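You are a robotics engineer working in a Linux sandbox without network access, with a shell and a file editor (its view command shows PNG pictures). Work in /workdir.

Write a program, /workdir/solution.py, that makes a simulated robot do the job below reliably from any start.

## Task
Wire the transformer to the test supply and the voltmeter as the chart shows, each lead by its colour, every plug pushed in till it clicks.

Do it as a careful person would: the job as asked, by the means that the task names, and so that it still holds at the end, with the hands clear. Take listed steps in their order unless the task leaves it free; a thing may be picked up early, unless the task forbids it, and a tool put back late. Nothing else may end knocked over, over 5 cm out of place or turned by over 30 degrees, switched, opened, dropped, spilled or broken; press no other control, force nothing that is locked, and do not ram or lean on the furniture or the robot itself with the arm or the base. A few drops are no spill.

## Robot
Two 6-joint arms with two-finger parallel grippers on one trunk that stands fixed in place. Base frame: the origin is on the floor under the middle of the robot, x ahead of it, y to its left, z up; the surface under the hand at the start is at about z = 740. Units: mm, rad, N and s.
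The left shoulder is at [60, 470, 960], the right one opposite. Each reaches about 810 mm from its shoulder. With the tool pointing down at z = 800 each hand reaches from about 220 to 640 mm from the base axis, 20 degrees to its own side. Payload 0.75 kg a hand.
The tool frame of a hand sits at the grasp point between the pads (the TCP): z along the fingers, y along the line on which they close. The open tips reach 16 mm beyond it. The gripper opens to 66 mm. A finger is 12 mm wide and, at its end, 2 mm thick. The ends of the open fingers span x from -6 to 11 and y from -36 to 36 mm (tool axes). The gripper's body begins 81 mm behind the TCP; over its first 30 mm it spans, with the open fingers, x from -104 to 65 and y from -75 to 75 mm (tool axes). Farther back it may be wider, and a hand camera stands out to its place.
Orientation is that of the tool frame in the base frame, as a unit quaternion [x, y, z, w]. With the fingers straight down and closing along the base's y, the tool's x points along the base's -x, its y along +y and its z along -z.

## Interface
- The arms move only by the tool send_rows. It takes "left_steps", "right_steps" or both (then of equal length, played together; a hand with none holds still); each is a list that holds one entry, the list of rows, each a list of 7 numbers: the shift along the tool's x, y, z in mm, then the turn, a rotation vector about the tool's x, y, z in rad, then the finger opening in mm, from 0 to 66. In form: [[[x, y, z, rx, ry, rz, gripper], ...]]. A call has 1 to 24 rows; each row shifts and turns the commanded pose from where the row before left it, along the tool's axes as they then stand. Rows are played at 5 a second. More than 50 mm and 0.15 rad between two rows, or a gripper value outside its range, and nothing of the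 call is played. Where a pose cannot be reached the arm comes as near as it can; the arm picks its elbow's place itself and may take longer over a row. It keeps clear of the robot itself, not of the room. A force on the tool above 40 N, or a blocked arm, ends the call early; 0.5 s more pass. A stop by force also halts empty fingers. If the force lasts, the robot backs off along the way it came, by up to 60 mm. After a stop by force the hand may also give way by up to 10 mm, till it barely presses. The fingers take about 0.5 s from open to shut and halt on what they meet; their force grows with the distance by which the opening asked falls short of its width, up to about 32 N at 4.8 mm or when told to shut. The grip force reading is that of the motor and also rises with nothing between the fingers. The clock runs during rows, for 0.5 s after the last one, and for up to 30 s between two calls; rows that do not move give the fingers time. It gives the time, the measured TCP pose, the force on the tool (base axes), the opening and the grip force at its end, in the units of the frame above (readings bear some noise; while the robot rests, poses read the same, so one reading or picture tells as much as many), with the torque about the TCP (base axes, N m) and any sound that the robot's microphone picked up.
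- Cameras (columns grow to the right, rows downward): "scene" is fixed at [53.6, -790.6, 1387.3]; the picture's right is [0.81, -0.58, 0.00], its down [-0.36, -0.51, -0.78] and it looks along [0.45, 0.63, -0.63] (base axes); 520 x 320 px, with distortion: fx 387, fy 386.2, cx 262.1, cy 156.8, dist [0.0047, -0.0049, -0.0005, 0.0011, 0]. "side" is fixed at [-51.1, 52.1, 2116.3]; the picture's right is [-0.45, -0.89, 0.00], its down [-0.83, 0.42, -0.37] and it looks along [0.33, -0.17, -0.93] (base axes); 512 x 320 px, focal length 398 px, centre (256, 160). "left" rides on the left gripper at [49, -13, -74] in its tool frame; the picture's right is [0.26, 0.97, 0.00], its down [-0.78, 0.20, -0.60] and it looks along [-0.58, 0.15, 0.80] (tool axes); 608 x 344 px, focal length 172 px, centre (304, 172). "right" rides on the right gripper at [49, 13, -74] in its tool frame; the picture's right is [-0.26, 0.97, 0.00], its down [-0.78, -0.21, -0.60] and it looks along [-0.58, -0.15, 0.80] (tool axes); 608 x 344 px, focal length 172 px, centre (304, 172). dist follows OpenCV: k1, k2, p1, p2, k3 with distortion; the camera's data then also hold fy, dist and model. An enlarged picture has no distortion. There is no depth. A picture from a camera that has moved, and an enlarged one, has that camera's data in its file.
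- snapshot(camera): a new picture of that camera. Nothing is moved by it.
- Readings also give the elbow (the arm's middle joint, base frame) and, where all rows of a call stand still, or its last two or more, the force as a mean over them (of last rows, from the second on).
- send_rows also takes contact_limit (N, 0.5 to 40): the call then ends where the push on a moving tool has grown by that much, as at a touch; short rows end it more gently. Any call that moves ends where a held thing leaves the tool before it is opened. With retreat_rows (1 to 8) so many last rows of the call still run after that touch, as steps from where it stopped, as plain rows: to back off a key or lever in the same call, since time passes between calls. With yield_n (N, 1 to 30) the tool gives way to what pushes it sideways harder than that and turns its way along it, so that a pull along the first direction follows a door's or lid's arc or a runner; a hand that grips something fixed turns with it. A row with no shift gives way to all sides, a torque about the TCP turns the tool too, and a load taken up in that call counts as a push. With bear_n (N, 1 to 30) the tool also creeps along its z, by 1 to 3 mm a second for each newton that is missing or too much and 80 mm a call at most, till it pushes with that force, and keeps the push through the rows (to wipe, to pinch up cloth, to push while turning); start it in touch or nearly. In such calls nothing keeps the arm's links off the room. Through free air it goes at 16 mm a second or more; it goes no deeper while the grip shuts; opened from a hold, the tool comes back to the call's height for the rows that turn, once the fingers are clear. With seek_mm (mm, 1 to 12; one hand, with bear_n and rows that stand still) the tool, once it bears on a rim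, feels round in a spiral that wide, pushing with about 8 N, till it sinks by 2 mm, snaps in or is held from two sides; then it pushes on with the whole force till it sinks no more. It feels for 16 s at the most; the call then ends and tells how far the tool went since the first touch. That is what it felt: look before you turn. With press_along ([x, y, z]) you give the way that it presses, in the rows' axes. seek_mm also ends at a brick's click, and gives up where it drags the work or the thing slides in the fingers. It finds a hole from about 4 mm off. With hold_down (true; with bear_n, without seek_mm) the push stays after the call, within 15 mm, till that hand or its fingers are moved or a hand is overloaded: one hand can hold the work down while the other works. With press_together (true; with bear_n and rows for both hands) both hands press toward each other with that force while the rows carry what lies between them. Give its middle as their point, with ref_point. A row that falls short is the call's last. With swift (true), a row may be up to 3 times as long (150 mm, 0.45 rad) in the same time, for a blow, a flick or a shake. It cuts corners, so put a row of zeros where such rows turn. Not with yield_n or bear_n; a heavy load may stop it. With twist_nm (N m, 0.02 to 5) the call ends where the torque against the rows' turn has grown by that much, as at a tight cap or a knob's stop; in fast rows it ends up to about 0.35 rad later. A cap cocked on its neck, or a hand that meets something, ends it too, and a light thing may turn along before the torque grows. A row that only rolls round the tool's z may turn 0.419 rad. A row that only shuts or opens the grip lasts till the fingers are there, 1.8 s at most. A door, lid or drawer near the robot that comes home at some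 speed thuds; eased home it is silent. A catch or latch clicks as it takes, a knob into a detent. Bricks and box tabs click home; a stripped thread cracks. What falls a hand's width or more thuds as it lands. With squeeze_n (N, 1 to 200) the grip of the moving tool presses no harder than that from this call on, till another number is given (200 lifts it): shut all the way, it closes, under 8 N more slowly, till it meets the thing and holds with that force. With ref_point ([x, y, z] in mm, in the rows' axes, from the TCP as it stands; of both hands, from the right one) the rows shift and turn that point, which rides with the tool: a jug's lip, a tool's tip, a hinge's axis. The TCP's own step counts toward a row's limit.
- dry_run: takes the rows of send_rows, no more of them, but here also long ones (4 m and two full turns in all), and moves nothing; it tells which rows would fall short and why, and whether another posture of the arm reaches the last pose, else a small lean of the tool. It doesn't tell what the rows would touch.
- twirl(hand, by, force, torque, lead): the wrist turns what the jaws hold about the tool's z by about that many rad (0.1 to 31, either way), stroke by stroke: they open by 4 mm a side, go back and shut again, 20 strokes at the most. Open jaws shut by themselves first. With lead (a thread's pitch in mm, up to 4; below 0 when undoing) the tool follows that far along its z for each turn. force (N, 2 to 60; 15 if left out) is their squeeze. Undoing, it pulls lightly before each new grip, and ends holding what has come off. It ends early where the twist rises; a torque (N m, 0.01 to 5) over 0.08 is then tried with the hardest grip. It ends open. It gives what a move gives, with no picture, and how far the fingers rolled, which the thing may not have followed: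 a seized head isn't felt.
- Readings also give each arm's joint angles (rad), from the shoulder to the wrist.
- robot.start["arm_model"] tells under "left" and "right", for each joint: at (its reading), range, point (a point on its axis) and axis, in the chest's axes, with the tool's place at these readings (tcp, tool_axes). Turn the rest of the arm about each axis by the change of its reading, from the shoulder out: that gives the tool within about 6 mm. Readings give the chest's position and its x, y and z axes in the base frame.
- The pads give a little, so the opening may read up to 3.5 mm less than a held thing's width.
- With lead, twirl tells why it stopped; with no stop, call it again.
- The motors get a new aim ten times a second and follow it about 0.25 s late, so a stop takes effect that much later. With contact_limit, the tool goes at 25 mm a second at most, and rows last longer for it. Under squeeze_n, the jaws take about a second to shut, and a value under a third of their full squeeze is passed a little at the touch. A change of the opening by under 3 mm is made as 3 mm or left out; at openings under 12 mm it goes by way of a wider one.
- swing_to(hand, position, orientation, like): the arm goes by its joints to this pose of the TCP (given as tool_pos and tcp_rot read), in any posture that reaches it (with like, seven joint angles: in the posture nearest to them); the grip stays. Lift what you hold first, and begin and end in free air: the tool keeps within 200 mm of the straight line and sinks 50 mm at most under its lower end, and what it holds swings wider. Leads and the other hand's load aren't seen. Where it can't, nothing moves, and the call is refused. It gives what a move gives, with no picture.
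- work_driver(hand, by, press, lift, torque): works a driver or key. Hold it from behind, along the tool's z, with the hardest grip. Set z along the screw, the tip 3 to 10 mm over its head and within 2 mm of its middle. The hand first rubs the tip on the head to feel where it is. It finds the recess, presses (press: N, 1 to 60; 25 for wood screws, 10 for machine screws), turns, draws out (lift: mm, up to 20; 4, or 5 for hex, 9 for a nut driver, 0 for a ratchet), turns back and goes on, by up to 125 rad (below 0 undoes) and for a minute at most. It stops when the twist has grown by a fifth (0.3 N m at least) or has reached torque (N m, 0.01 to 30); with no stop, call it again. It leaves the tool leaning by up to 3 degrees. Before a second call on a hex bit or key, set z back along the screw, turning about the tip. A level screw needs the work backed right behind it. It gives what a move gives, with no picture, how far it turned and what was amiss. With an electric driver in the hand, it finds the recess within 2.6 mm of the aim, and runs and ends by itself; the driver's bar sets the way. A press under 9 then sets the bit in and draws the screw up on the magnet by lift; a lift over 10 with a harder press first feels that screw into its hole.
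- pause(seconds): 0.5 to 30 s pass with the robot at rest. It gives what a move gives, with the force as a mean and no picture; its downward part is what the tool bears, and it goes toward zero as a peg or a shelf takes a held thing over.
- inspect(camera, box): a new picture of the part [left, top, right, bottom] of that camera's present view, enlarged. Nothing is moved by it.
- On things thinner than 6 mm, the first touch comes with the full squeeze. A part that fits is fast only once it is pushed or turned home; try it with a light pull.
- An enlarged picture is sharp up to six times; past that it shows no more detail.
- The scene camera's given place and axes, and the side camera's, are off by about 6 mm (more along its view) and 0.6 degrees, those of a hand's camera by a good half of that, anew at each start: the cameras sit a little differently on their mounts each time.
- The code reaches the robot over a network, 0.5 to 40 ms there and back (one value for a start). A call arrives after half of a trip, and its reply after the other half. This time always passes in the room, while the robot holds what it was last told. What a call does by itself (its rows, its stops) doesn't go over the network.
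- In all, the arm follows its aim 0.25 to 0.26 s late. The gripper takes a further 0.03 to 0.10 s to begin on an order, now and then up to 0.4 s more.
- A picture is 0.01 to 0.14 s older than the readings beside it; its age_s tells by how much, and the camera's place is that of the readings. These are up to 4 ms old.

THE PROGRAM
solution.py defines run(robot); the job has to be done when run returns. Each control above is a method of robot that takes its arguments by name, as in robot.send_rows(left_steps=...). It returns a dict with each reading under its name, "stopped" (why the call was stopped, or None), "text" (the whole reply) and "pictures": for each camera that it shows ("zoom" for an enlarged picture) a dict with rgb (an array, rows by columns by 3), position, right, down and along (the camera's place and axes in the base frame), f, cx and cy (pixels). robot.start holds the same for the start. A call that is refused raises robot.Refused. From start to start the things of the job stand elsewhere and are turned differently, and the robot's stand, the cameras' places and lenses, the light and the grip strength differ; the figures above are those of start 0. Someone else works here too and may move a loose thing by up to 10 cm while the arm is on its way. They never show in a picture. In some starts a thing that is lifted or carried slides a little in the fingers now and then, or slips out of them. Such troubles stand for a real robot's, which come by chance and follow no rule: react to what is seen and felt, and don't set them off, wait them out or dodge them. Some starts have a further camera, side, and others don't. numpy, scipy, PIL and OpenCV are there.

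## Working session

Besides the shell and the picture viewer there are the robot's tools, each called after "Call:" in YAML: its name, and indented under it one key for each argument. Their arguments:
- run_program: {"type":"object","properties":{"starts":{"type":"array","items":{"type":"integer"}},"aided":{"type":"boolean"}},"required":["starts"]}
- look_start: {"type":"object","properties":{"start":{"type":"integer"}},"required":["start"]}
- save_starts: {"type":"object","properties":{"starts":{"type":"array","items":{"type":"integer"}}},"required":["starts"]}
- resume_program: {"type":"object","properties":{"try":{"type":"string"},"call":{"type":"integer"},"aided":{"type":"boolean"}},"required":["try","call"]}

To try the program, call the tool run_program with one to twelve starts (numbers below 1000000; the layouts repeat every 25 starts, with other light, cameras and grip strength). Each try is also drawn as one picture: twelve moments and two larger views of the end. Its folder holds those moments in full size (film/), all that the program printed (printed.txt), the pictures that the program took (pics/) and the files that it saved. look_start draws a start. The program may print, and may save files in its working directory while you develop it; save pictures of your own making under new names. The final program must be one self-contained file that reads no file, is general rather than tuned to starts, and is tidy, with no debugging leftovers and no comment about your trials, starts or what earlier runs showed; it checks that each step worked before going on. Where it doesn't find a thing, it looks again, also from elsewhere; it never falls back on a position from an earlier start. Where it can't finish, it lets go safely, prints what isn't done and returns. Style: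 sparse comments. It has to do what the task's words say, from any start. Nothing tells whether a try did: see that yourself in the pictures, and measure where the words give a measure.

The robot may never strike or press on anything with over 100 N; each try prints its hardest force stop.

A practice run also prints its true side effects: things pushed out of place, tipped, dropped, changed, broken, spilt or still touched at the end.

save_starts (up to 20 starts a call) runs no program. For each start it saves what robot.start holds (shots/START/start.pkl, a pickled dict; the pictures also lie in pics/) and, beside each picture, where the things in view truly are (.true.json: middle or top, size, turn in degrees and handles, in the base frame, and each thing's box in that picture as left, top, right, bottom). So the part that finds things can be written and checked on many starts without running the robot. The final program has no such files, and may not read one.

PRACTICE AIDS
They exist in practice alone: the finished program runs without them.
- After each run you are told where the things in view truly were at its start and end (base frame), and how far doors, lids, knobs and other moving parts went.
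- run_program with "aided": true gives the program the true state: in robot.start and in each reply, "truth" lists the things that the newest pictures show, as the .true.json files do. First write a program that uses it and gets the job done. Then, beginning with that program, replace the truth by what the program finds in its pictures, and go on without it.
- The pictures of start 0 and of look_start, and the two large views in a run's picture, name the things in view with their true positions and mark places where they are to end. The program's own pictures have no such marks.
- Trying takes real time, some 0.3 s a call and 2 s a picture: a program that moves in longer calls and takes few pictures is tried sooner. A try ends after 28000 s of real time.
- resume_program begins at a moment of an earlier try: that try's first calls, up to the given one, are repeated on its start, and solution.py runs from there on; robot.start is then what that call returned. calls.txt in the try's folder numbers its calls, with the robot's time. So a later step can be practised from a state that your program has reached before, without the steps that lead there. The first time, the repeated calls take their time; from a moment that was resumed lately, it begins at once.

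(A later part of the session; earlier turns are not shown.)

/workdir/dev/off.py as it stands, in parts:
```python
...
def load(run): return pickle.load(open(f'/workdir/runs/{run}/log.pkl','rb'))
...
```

```bash
cd /workdir/dev; cat exp6.py devlib.py build.sh off.py b3.py g.py
```

```text
class J:
    def __init__(s,robot):
        s.robot=robot;s.arms=[Arm(robot,h) for h in('left','right')];s.done={}
    def boxes(s):
        return np.array([*INSTRUMENTS]+[[socket_point(k)+[-42,-7,-7],socket_point(k)+[0,7,7]] for k in s.done])
    def go(s,a,q,gap=66):
        p0,p1=a.pose()[0],a.pose(q)[0];B=s.boxes()
        need=min(15,clearance(a,a.q,gap,B),clearance(a,q,gap,B))-1;best=None
        for up,back in((0,0),(30,0),(30,30),(70,20),(70,70),(130,30),(130,-40)):
            z=max(p0[2],p1[2])+up
            via=[np.r_[(p0+u*(p1-p0))[:2],z]-back*X for u in(.15,.85)] if up else []
            path=a.path(q,via);room=min(clearance(a,k,gap,B) for k in path)
            if best is None or room>best[0]: best=room,path
            if room>=need: break
        ok=a.follow(best[1])
        print(' go',ok,'room %.0f'%best[0],up,q,'err',((a.q-q)*1000).round(),a.pose()[0]-a.pose(q)[0])
        if abs(a.q-q).max()>.15: a.swing(q);print('  swing',((a.q-q)*1000).round())
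def main(robot):
    j=J(robot)
    for a in j.arms:
        a.park=np.array([-.47*a.sign,-.55,2.33,.22*a.sign,1.11,2.43*a.sign]);a.swing(a.park)
    a=j.arms[0];s=a.sign;tops=[]
    for k,(p,ang) in enumerate([((-180,120,260),(45,0,0)),((-170,60,200),(45,-25,-10)),((-160,220,170),(45,15,15)),((-120,120,130),(40,20,-15)),((-90,200,90),(35,0,10)),((-90,90,90),(35,0,-10)),((-210,220,150),(28,10,0))]):
        q=posture(a,np.array(p,float)*[1,s,1],hand_axes(ang[0],s*ang[1],s*ang[2]))
        if q is None or clearance(a,q,66,j.boxes())<10: print('none',k);continue
        j.go(a,q);v=a.look()
        if not a.mount_info.any(): a.check_fingers(v)
        ok=a.sight_panels(v);print(k,ok,v.fit)
        if k<6:
            v2=a.look(np.array([0,np.clip(a.pose()[0][1],-150,200),46]),300);ok=a.sight_panels(v2)
    print('cal',np.degrees(a.cal[:6]),a.cal[6:9],np.degrees(a.cal[9:12]),a.cal[12:])
    look_q=a.q.copy()
    for trial,(colour,socket) in enumerate((('brown','supply L'),('brown','primary 230 V'),('blue','supply N'),('blue','primary 0'))):
        if trial: j.go(a,look_q)
        v=a.look()
        for k in j.done: v.hide(Plug('',socket_point(k),np.eye(3)).hull(9))
        rgb,detail=top_view(v);known=(detail>.25)&((MAP_POINTS[...,0]<-5)|(abs(MAP_POINTS[...,1])>300))
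        P=lying_plugs(rgb,known,colour);print(colour,[(p.at(-15).round(),round(p.yaw),round(p.score,2)) for p in P])
        robot.note('view',side=a.side,t=v.t,R=v.R,mask=v.mask)
        best=None
        for pl in P[:2]:
            for tilt in(30,25,20):
                ins=insertions(a,Grasp(a,tilt).held(),socket,j.boxes())
                if not ins: continue
                for skew in(0,-6,6,-12,12):
                    g=Grasp(a,tilt,skew);w=stroke(a,*g.pose(pl),HOVER*Z,OPEN,j.boxes(),4)
                    if w:
                        c=g.cost+w[2]+ins[0][0]+abs(pl.p[1]-SOCKETS[socket][1])/100+(30-tilt)*.05
                        if best is None or c<best[0]: best=c,pl,g,w
        if best is None: print('no grasp');continue
        c,pl,g,w=best;print('grasp',c,g.tilt,g.skew,w[1])
        a.grip=50;j.go(a,w[0])
        v=a.look(pl.at(-12),170);pl=fit_plug(v,pl,[4,2,8,4,4,.6]);print('fit',pl.p,pl.yaw,pl.score,pl.fit)
        robot.note('plug',t=v.t,R=v.R,mask=v.mask,colour=colour,p=pl.p,A=pl.A)
        p,R=g.pose(pl);a.grip=OPEN
        for dz in(20,7,0):
            a.line(p+dz*Z,R,10);print(' down',a.pose()[0]-p-dz*Z,np.degrees(rotvec(a.pose()[1]@R.T)),a.force)
        a.fingers(0);print(' gap',a.gap)
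        held=g.held();held.colour=colour
        def inhand(held,sig):
            now=held.out_of(*a.pose());v=a.look(now.at(-8),150)
            v.mask=v.open.copy()
            for side in(-1,1): v.hide(a.pose()[0]+finger(FINGER_TIP,15,side)@a.pose()[1].T)
            f=fit_plug(v,now,sig);robot.note('plug',t=v.t,R=v.R,mask=v.mask,colour=colour,p=now.p,A=now.A)
            h=f.into(*a.pose());print(' held tip',h.at(PIN),'axis',np.degrees(np.arctan2(h.axis[2],h.axis[0])).round(1),np.degrees(h.axis[1]).round(1),'bench tip',f.at(PIN),round(f.score,2),round(f.fit,2))
            return h,v
        print(' plan tip',held.at(PIN));held,v=inhand(held,[3,5,3,3,1,2])
        a.line(a.pose()[0]+50*Z);held,v=inhand(held,[3,8,2,3,1,3])
        ins=insertions(a,held,socket,j.boxes());c,roll,q=ins[0];print('ins',c,np.degrees(roll))
        S=socket_point(socket)
        p,R=holding(held,S-70*X+15*Z,rx(roll));j.go(a,a.nearest(p,R,q),13)
        a.line(*holding(held,S-45*X,rx(roll)));held,v=inhand(held,[3,8,2,3,1,3])
        v=a.look(S,260);v.hide(held.out_of(*a.pose()).hull(9));t0=v.t.copy();print(' panel',a.sight_panels(v),v.fit,v.t-t0)
        for d in(20,12,6,2):
            a.line(*holding(held,S-(PIN+d)*X,rx(roll)),8);now=held.out_of(*a.pose());print(' near',d,now.at(PIN)-S,np.degrees(now.axis[1:]),a.force)
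        held,v=inhand(held,[3,4,2,2,1,2])
        def show(tag):
            now=held.out_of(*a.pose());r=a.reply
            print(tag,now.at(PIN)-S,np.degrees(now.axis[1:]),'F',a.force,'lead',a.nominal(a.aim)[0]-a.nominal(a.q)[0],r['time'],[l for l in r['text'].split('\n') if not l.startswith(('left_','right_','time','chest','truth'))])
        if trial%2==0:
            for k in range(14):
                a.line(*holding(held,S+(now.p[0]+3)*X,rx(roll)),8);now=held.out_of(*a.pose());show(' push')
                if k%4==3: inhand(held,[3,8,2,3,1,3])
                if a.reply['stopped'] or 'click' in a.reply['text'] or a.force[0]<-36: break
        else:
            a.play([a.aim]*3,bear_n=25,seek_mm=3,press_along=list(map(float,held.axis)));show(' seek')
        inhand(held,[3,8,2,3,1,3])
        print([(t['name'],t['centre'],t['yaw'],t['tilt']) for t in robot.truth if colour+' plug' in t['name'] or 'transf' in t['name']])
        a.aim=a.aim;a.line(a.pose()[0]-1*X);show(' relax')
        a.fingers(22);show(' open');a.line(a.pose()[0]+[-25,0,45]);a.look()
        j.done[socket]=colour;a.grip=66
import pickle,time
np.set_printoptions(precision=2,suppress=True,linewidth=220)
class Logged:
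    def __init__(s,robot):
        s.robot=robot;s.start=robot.start;s.Refused=robot.Refused;s.log=[('start',{},dict(robot.start))];s.truth=robot.start.get('truth')
    def __getattr__(s,name):
        def call(**kw):
            r=getattr(s.robot,name)(**kw);s.log.append((name,kw,dict(r)))
            if r.get('truth'): s.truth=r['truth']
            if r.get('stopped'): print('  STOP',len(s.log)-1,r['stopped'][:200])
            elif 'as far as' in r.get('text',''): print('  SHORT',len(s.log)-1,r['text'][:300])
            return r
        return call
    def note(s,kind,**kw): s.log.append((kind,kw,None))
    def save(s): pickle.dump(s.log,open('log.pkl','wb'))
def run(robot):
    import traceback
    r=Logged(robot)
    try: main(r)
    except Exception: print(traceback.format_exc()[-1500:])
    r.save();print('\n'*3000)
#!/bin/bash
cd /workdir/dev; cat src/s*.py devlib.py $1 > ../solution.py; python -c "import ast;ast.parse(open('../solution.py').read())"
import glob,pickle,sys,time
for f in sorted(glob.glob('/workdir/dev/src/s*.py')): exec(compile(open(f).read(),f,'exec'))
from mont import grid
from plot import plot
np.set_printoptions(precision=2,suppress=True,linewidth=220)
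def load(run): return pickle.load(open(f'/workdir/runs/{run}/log.pkl','rb'))
class Fake:
    def __init__(s,L): s.start=L[0][2]
def lags(run):
    L=load(run);A={h:Arm(Fake(L),h) for h in('left','right')};cmd={h:None for h in A};out=[]
    for i,(n,kw,r) in enumerate(L):
        if n=='swing_to': h=kw['hand'];cmd[h]=(np.array(kw['position']),Rotation.from_quat(kw['orientation']).as_matrix());dq=None
        elif n=='send_rows':
            h='left' if 'left_steps' in kw else 'right'
            if cmd[h] is None: A[h].read(r);continue
            p,R=cmd[h];hist=[(p,R)]
            for row in kw[h+'_steps'][0]: p=p+R@row[:3];R=R@rot(np.array(row[3:6]));hist.append((p,R))
            cmd[h]=(p,R)
        else: continue
        a=A[h];a.cal[:]=0;q0=a.q.copy();a.read(r)
        if r['stopped'] or 'as far' in r['text']: cmd[h]=None;continue
        aim=a.nearest(*cmd[h])
        if aim is None: continue
        out.append((i,n,h,a.q.copy(),a.q-q0,aim-a.q,np.array(r[h+'_force'])))
    return out
exec(open('off.py').read())
L=load(sys.argv[1]);ims=[];want=[int(x) for x in sys.argv[2:]]
idx=[i for i,e in enumerate(L) if e[0]=='plug'];print(idx)
for k in want:
    i=idx[k];n,kw,r=L[i]
    v=View(L[i-1][2]['pictures']['zoom'],kw['t'],kw['R']);v.mask=kw['mask']
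    pl=fit_plug(v,Plug(kw['colour'],kw['p'],kw['A']),[3,8,2,3,1,3]);d=pl.debug
    im=v.rgb[:,:,::-1].astype(np.uint8).copy()
    for a,b,ok in zip(d['uv'],d['found'],d['ok']):
        cv2.circle(im,tuple(np.int32(a+.5)),1,(0,255,255))
        if ok: cv2.circle(im,tuple(np.int32(b+.5)),1,(255,0,255))
    for k2 in SOCKETS: cv2.circle(im,tuple(np.int32(v.project(socket_point(k2)[None])[0]+.5)),2,(0,255,0))
    cv2.putText(im,f'{k} {pl.fit:.2f}',(110,20),0,.6,(0,0,255),2)
    ims.append(im[:,104:504])
cv2.imwrite('../v/m.png',grid(ims,4))
print([ (k,v) for e in L if e[2] for k,v in e[2].items() if 'hear' in k or 'sound' in k])
import sys,cv2,glob
sys.path.insert(0,'/workdir/dev')
from mont import grid
# usage: g.py cols scale [r] files...
cols=int(sys.argv[1]); sc=float(sys.argv[2]); fs=sys.argv[3:]
rot=fs[0]=='r'
if rot: fs=fs[1:]
ims=[]
for f in fs:
    im=cv2.imread(f)
    if rot and im.shape[1]==608: im=im[::-1,::-1].copy()
    im=cv2.resize(im,None,fx=sc,fy=sc,interpolation=cv2.INTER_AREA if sc<1 else cv2.INTER_CUBIC)
    cv2.putText(im,f.split('/')[-1][:-4],(3,14),0,0.5,(0,255,255),1)
    ims.append(im)
cv2.imwrite('/workdir/v/m.png',grid(ims,cols))
```

```bash
cd /workdir; ls; ls shots runs; ls runs/010_start3 runs/010_start3/film; cat runs/010_start3/printed.txt | grep -v '^$' | cut -c1-230 | head -60; cat dev/mont.py
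```

```text
dev
pics
runs
shots
solution.py
start0
v
runs:
003_start0
004_start1
004_start3
004_start8
005_start3
007_start13
007_start2
007_start22
007_start6
008_start0
008_start3
009_start3
010_start3

shots:
0
1
10
11
12
13
14
15
16
17
18
19
2
20
21
22
23
24
3
4
5
6
7
8
9
runs/010_start3:
calls.txt
film
film.png
log.pkl
pics
printed.txt
solution.py

runs/010_start3/film:
00_0s.png
01_12s.png
02_24s.png
03_36s.png
04_47s.png
05_60s.png
06_80s.png
07_92s.png
08_103s.png
09_115s.png
10_130s.png
11_141s.png
 go True room 22 0 [-1.22  0.12  1.83  0.86  1.06  1.53] err [ 4.  5.  3. -6. -8.  5.] [ 0.4   0.11 -3.81]
0 True (np.int64(561), np.int64(786), np.float64(0.394998219716831))
 go True room 69 0 [-1.01  0.07  2.11  0.96  0.33  1.59] err [ -1.   1.  -5. -12.   8.  13.] [ 0.29 -0.06  0.34]
1 True (np.int64(658), np.int64(756), np.float64(0.0187791437438475))
 go True room 48 0 [-0.99  0.13  2.17  0.96  1.05  1.32] err [-1. -5. -1. 13.  2.  7.] [ 1.73 -0.85  3.43]
2 True (np.int64(526), np.int64(568), np.float64(0.01100683871159531))
 go True room 46 0 [-0.97  0.31  2.01  1.05  0.7   0.84] err [ 1.  3.  6.  5. -4.  0.] [-0.77  1.28 -2.75]
3 True (np.int64(447), np.int64(505), np.float64(0.010767804793432546))
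 go True room 47 0 [-0.77  0.35  2.08  1.01  0.61  1.52] err [-1. -1.  2. -4. -0. -4.] [-1.21  0.06 -0.42]
4 True (np.int64(437), np.int64(440), np.float64(0.011224408164482188))
 go True room 59 0 [-0.86  0.44  1.91  0.94  0.42  1.33] err [-5.  3. -6. -2.  3. -5.] [-0.55 -2.57  0.1 ]
5 True (np.int64(501), np.int64(551), np.float64(0.010725678082503085))
 go True room 37 0 [-0.94 -0.07  2.35  0.63  0.74  1.5 ] err [  4. -12.   0.  -7.  -3.   5.] [ 0.4  -0.29  3.25]
6 True (np.int64(432), np.int64(482), np.float64(0.008974364378129861))
cal [-0.55  0.25 -0.23  1.8   0.97  3.04] [-518.69  -48.68 -743.29] [ 0.    0.23 -0.34] [ 2.21  4.8  -3.19]
brown [(array([-142.,  187.,    6.]), 0, 0.86), (array([-138.,  114.,    6.]), -10, 0.72), (array([-300.,  176.,    6.]), 70, 0.56), (array([-186.,  192.,    6.]), 170, 0.5), (array([-304.,  136.,    6.]), -90, 0.45)]
grasp 1.079385167428406 25 0 [-0.81  0.44  2.23  1.06  0.34  1.25]
 go True room 21 0 [-0.81  0.3   2.23  0.78  0.42  1.55] err [  7.  -3.   0. -11.  -1.  15.] [1.15 1.58 0.81]
fit [-124.94  184.57    6.61] -2.3057085344938653 0.8539090118832069 0.82
 down [-1.32  0.35 -2.54] [ 0.36  0.21 -0.12] [ 1.9 -2.6  5.7]
 down [-2.19  0.66 -1.79] [ 0.46  0.34 -0.25] [-1.8 -0.2  5.3]
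 down [ 1.1  -2.08  1.85] [-0.66 -0.19  0.22] [-8.2  6.2  7.9]
 gap 11.8
 plan tip [35.34  0.   26.47]
 held tip [32.58  0.11 33.48] axis 33.5 0.5 bench tip [-109.37  180.84    0.9 ] 0.53 0.46
 held tip [33.45 -0.45 27.85] axis 21.1 -0.6 bench tip [-109.52  183.05   57.76] 0.58 0.62
ins 0.0 -0.0
 go True room 34 0 [-0.49  0.26  2.18  0.36  0.37  2.25] err [ -4.  -1.  -3.  13.   3. -13.] [ 0.92 -0.97  1.34]
 held tip [33.35 -0.46 28.03] axis 21.4 -0.7 bench tip [-33.82 259.23  44.14] 0.61 0.66
 panel True (np.int64(180), np.int64(180), np.float64(0.013011309738248976)) [0.57 0.14 0.75]
 near 20 [-18.72  -0.93  -0.3 ] [ 0.03 -0.02] [-11.7   6.2   3.2]
 near 12 [-12.87  -1.17  -0.89] [ 0.28 -0.37] [-12.5   5.4   2.6]
 near 6 [-8.12  1.55 -0.15] [ 0.51 -0.15] [-11.5   4.7   4.7]
 near 2 [-1.25 -0.64  0.46] [-0.14  0.33] [-11.3   4.2   3.4]
 held tip [33.35 -0.54 28.03] axis 21.5 -0.7 bench tip [ -1.25 255.24  46.45] 0.58 0.66
 push [ 0.58 -0.14 -0.73] [-0.01 -0.01] F [-17.5   5.    5.5] lead [ 7.25 -1.75  5.01] 40.0 ["left joints allow a turn about the tool's z of: [0.698, -5.411]"]
 push [ 0.85 -0.05 -1.  ] [-0.12 -0.53] F [-21.2   7.2   5.8] lead [ 9.84 -1.65  5.68] 40.7 ["left joints allow a turn about the tool's z of: [0.524, -5.411]"]
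 push [ 4.   -0.06 -1.21] [ 0.09 -0.51] F [-18.5   5.2   6.2] lead [10.08 -1.13  6.79] 41.4 ["left joints allow a turn about the tool's z of: [0.698, -5.411]"]
 push [ 6.4  -0.13 -1.35] [-0.11 -0.13] F [-17.5   5.    6.2] lead [10.61 -1.04  8.11] 42.1 ["left joints allow a turn about the tool's z of: [0.698, -5.411]"]
 held tip [33.34 -0.52 27.77] axis 21.5 -0.7 bench tip [  6.29 255.66  44.89] 0.54 0.66
 push [ 6.84 -0.04 -1.27] [ 0.06 -0.3 ] F [-17.1   4.2   2.1] lead [8.96 0.52 7.39] 42.9 ["left joints allow a turn about the tool's z of: [0.524, -5.411]"]
 push [ 7.85  0.11 -1.42] [-0.01 -0.64] F [-23.8   6.5   5.9] lead [10.8   0.62  8.42] 43.6 ["left joints allow a turn about the tool's z of: [0.524, -5.411]"]
 push [ 8.54  0.33 -1.77] [-0.14 -0.48] F [-24.2   7.3   7.4] lead [13.24  0.26 10.09] 44.3 ["left joints allow a turn about the tool's z of: [0.524, -5.411]"]
 push [ 8.85  0.21 -1.74] [ 0.25 -0.42] F [-24.2   5.5   7.5] lead [15.43 -0.14 11.54] 45.0 ["left joints allow a turn about the tool's z of: [0.524, -5.411]"]
 held tip [33.37 -0.22 27.55] axis 21.4 -0.3 bench tip [  8.69 255.7   44.73] 0.53 0.68
 push [11.16  0.11 -1.88] [ 0.25 -0.64] F [-27.7   6.    6.6] lead [15.87  0.   13.06] 45.9 ["left joints allow a turn about the tool's z of: [0.524, -5.411]"]
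 push [13.01  0.35 -2.13] [ 0.39 -0.34] F [-30.5  10.3   3.8] lead [16.19 -1.12 14.83] 46.6 ["left joints allow a turn about the tool's z of: [0.524, -5.411]", 'heard: snap']
 push [13.28  0.55 -2.  ] [ 0.19 -0.64] F [-22.    4.2  -1.1] lead [13.56  2.78 13.95] 47.3 ["left joints allow a turn about the tool's z of: [0.524, -5.411]"]
 push [13.4   0.45 -2.03] [ 0.02 -0.78] F [-14.   -0.9  -4.1] lead [18.17  1.33 24.9 ] 48.0 ["left joints allow a turn about the tool's z of: [0.524, -5.411]"]
 held tip [33.94 -0.33 26.24] axis 19.9 -0.5 bench tip [ 13.32 256.1   45.86] 0.51 0.73
 push [13.65  0.37 -1.9 ] [ 0.23 -0.85] F [-16.9   0.3  -2.5] lead [20.48  1.13 26.37] 48.8 ["left joints allow a turn about the tool's z of: [0.524, -5.411]"]
 push [14.52  0.33 -1.39] [ 0.52 -0.52] F [-16.2  -0.8  -1.4] lead [22.31  1.16 27.61] 49.5 ["left joints allow a turn about the tool's z of: [0.524, -5.411]"]
 held tip [33.82 -0.73 23.42] axis 15.5 -0.7 bench tip [ 13.31 256.47  49.08] 0.43 0.63
[('brown plug', [507.0, 303.0, 788.0], -90.0, 89), ('brown plug', [387.0, 162.0, 746.0], -144.0, 90), ('rewound transformer', [587.0, 50.0, 792.0], -90.0, 0)]
 relax [15.1   0.28 -1.58] [0.17 0.2 ] F [ 3.2 -9.5 -2.4] lead [12.56  4.19 21.11] 50.4 ["left joints allow a turn about the tool's z of: [0.524, -5.411]"]
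 open [19.47  4.71  0.56] [0.42 1.1 ] F [ 5.  -4.2 -7.2] lead [ 8.44 -0.11 19.61] 51.6 ["left joints allow a turn about the tool's z of: [0.524, -5.411]"]
 go True room 40 0 [-0.93 -0.09  2.35  0.62  0.74  1.51] err [  5. -17.  -4. -12.   5.  19.] [ 0.77 -0.03  5.59]
brown [(array([-134.,  116.,    6.]), -60, 0.81), (array([-160.,  289.,    6.]), 10, 0.55), (array([-209.,  259.,    6.]), -130, 0.54), (array([-166.,  166.,    6.]), -40, 0.49), (array([-84., 274.,   6.]), -20, 0.48)]
grasp 1.4521714134231756 30 -12 [-0.59  0.51  2.11  1.81 -0.34  1.83]
 go True room 17 0 [-0.59  0.38  2.12  2.13 -0.39  1.49] err [ -1.   0.   6.   2.  -1. -25.] [-2.69  1.15 -1.77]
import pickle,cv2,numpy as np,sys
def load(s): return pickle.load(open(f'/workdir/shots/{s}/start.pkl','rb'))
def grid(ims,cols):
    h=max(i.shape[0] for i in ims);w=max(i.shape[1] for i in ims)
    rows=(len(ims)+cols-1)//cols
    o=np.zeros((rows*h,cols*w,3),np.uint8)
    for k,i in enumerate(ims):
        o[k//cols*h:k//cols*h+i.shape[0],k%cols*w:k%cols*w+i.shape[1]]=i
    return o
if __name__=='__main__':
    cam=sys.argv[1]; ims=[]
    for s in range(int(sys.argv[2]),int(sys.argv[3])):
        d=load(s)
        if cam not in d['pictures']: continue
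        im=d['pictures'][cam]['rgb'][:,:,::-1].copy()
        cv2.putText(im,str(s),(5,20),0,0.7,(0,255,255),2)
        ims.append(im)
    cv2.imwrite('/workdir/v/m.png',grid(ims,3))
```

View /workdir/start0/pics/000_scene.png

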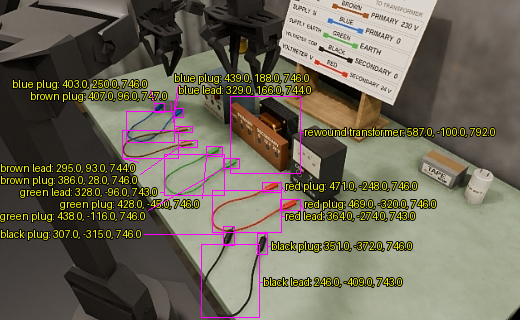

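```bash
cd /workdir; ls shots/0 shots/0/pics; python -c "
import json
d=json.load(open('shots/0/pics/000_scene.true.json'))
print(type(d))
for t in (d if isinstance(d,list) else d.get('things',d)): print(t)
"; cat dev/b1.py dev/b2.py; python dev/g.py 3 1 runs/010_start3/film/0[3-9]*.png runs/010_start3/film/1*.png
```

```text
shots/0:
pics
start.pkl

shots/0/pics:
000_left.json
000_left.png
000_left.true.json
000_right.json
000_right.png
000_right.true.json
000_scene.json
000_scene.png
000_scene.true.json
000_side.json
000_side.png
000_side.true.json
<class 'dict'>
{'name': 'brown lead', 'centre': [295.0, 93.0, 744.0], 'corners': [[255.0, 137.0, 742.0], [236.0, 74.0, 742.0], [362.0, 35.0, 746.0], [384.0, 103.0, 748.0]], 'top_z': 748.0, 'box': [122, 130, 178, 158]}
{'name': 'brown plug', 'centre': [407.0, 96.0, 747.0], 'size': [13.0, 13.0, 53.0], 'yaw': -107.0, 'tilt': 88, 'foot_top_z': [740.0, 754.0], 'box': [174, 126, 192, 132]}
{'name': 'brown plug', 'centre': [386.0, 28.0, 746.0], 'size': [13.0, 13.0, 53.0], 'yaw': -107.0, 'tilt': 90, 'foot_top_z': [740.0, 753.0], 'box': [178, 140, 197, 147]}
{'name': 'blue lead', 'centre': [329.0, 166.0, 744.0], 'corners': [[382.0, 238.0, 746.0], [267.0, 163.0, 746.0], [293.0, 113.0, 744.0], [417.0, 176.0, 746.0]], 'top_z': 746.0, 'box': [126, 111, 174, 142]}
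{'name': 'blue plug', 'centre': [403.0, 250.0, 746.0], 'size': [13.0, 13.0, 53.0], 'yaw': -60.0, 'tilt': 90, 'foot_top_z': [740.0, 753.0], 'box': [154, 103, 164, 112]}
{'name': 'blue plug', 'centre': [439.0, 188.0, 746.0], 'size': [13.0, 13.0, 53.0], 'yaw': -61.0, 'tilt': 90, 'foot_top_z': [740.0, 753.0], 'box': [174, 108, 183, 117]}
{'name': 'green lead', 'centre': [328.0, -96.0, 743.0], 'corners': [[404.0, -48.0, 746.0], [273.0, -73.0, 742.0], [278.0, -135.0, 742.0], [414.0, -119.0, 746.0]], 'top_z': 746.0, 'box': [164, 154, 224, 195]}
{'name': 'green plug', 'centre': [428.0, -45.0, 746.0], 'size': [13.0, 13.0, 53.0], 'yaw': -82.0, 'tilt': 90, 'foot_top_z': [740.0, 753.0], 'box': [206, 146, 222, 156]}
{'name': 'green plug', 'centre': [438.0, -116.0, 746.0], 'size': [13.0, 13.0, 53.0], 'yaw': -82.0, 'tilt': 90, 'foot_top_z': [740.0, 753.0], 'box': [223, 158, 239, 168]}
{'name': 'black lead', 'centre': [246.0, -409.0, 743.0], 'corners': [[288.0, -330.0, 746.0], [186.0, -417.0, 741.0], [223.0, -469.0, 742.0], [332.0, -387.0, 746.0]], 'top_z': 746.0, 'box': [201, 244, 259, 317]}
{'name': 'black plug', 'centre': [307.0, -315.0, 746.0], 'size': [13.0, 13.0, 53.0], 'yaw': -52.0, 'tilt': 90, 'foot_top_z': [740.0, 753.0], 'box': [223, 226, 234, 245]}
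{'name': 'black plug', 'centre': [351.0, -372.0, 746.0], 'size': [13.0, 13.0, 53.0], 'yaw': -52.0, 'tilt': 90, 'foot_top_z': [740.0, 753.0], 'box': [257, 233, 267, 254]}
{'name': 'red lead', 'centre': [364.0, -274.0, 743.0], 'corners': [[314.0, -238.0, 742.0], [308.0, -295.0, 742.0], [444.0, -319.0, 746.0], [447.0, -247.0, 746.0]], 'top_z': 746.0, 'box': [212, 190, 281, 232]}
{'name': 'red plug', 'centre': [471.0, -248.0, 746.0], 'size': [13.0, 13.0, 53.0], 'yaw': -92.0, 'tilt': 90, 'foot_top_z': [740.0, 753.0], 'box': [262, 182, 281, 192]}
{'name': 'red plug', 'centre': [469.0, -320.0, 746.0], 'size': [13.0, 13.0, 53.0], 'yaw': -92.0, 'tilt': 90, 'foot_top_z': [740.0, 753.0], 'box': [280, 199, 300, 210]}
{'name': 'rewound transformer', 'centre': [587.0, -100.0, 792.0], 'size': [232.0, 134.0, 104.0], 'yaw': -90.0, 'tilt': 0, 'foot_top_z': [740.0, 844.0], 'box': [230, 96, 300, 173]}
exec(open('off.py').read())
for o in lags('008_start0')+lags('008_start3'): print(o[0],o[1][:5],o[2][0],o[3][:3],'dq',(o[4]*1000).round(),'lead',(o[5]*1000).round())
L=load('008_start0');ims=[]
for i,(n,kw,r) in enumerate(L):
    if n=='plug':
        v=View(L[i-1][2]['pictures']['zoom'],kw['t'],kw['R']);v.mask=kw['mask']
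        t=time.time();pl=fit_plug(v,Plug(kw['colour'],kw['p'],kw['A']),[5,2,6,3,3,1]);d=pl.debug
        print(kw['colour'],pl.p-kw['p'],np.degrees(d['x'][:3]),pl.score,pl.fit,time.time()-t)
        im=cv2.resize(v.rgb[:,:,::-1].astype(np.uint8),None,fx=2,fy=2)
        for a,b,ok in zip(d['uv'],d['found'],d['ok']):
            cv2.circle(im,tuple(np.int32(a*2+1)),1,(0,255,255))
            if ok: cv2.circle(im,tuple(np.int32(b*2+1)),1,(255,0,255))
        c=np.int32(d['uv'].mean(0)*2);ims.append(cv2.getRectSubPix(im,(380,500),tuple(map(float,c))))
cv2.imwrite('../v/m.png',grid(ims,4))
exec(open('off.py').read())
L=load('008_start0');ims=[]
for i,(n,kw,r) in enumerate(L):
    if n=='plug':
        v=View(L[i-1][2]['pictures']['zoom'],kw['t'],kw['R']);v.mask=kw['mask']
        pl=fit_plug(v,Plug(kw['colour'],kw['p'],kw['A']),[5,2,6,4,4,.01])
        c=pl.at(-14);c[2]=6.5;A=rz(np.radians(pl.yaw))
        print(A.T@(v.t-c))
        s,w=np.meshgrid(np.arange(40,-34,-.08),np.arange(12,-12,-.08),indexing='ij')
        im=sample(v.rgb,v.project(c+s[...,None]*A[:,0]+w[...,None]*A[:,1]))[:,:,::-1];im=(255*(im/255)**.7).astype(np.uint8)
        for k in range(-30,41,5): y=int((40-k)/.08);cv2.line(im,(0,y),(40,y),(0,0,255));cv2.putText(im,str(k),(2,y-2),0,.4,(0,0,255))
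        for k in range(-10,11,2): x=int((12-k)/.08);cv2.line(im,(x,500),(x,510),(0,255,255))
        ims.append(im)
cv2.imwrite('../v/m.png',np.hstack(ims))
print([t for t in L[0][2]['truth'] if 'plug' in t['name'] or 'transf' in t['name']][-3:])
```

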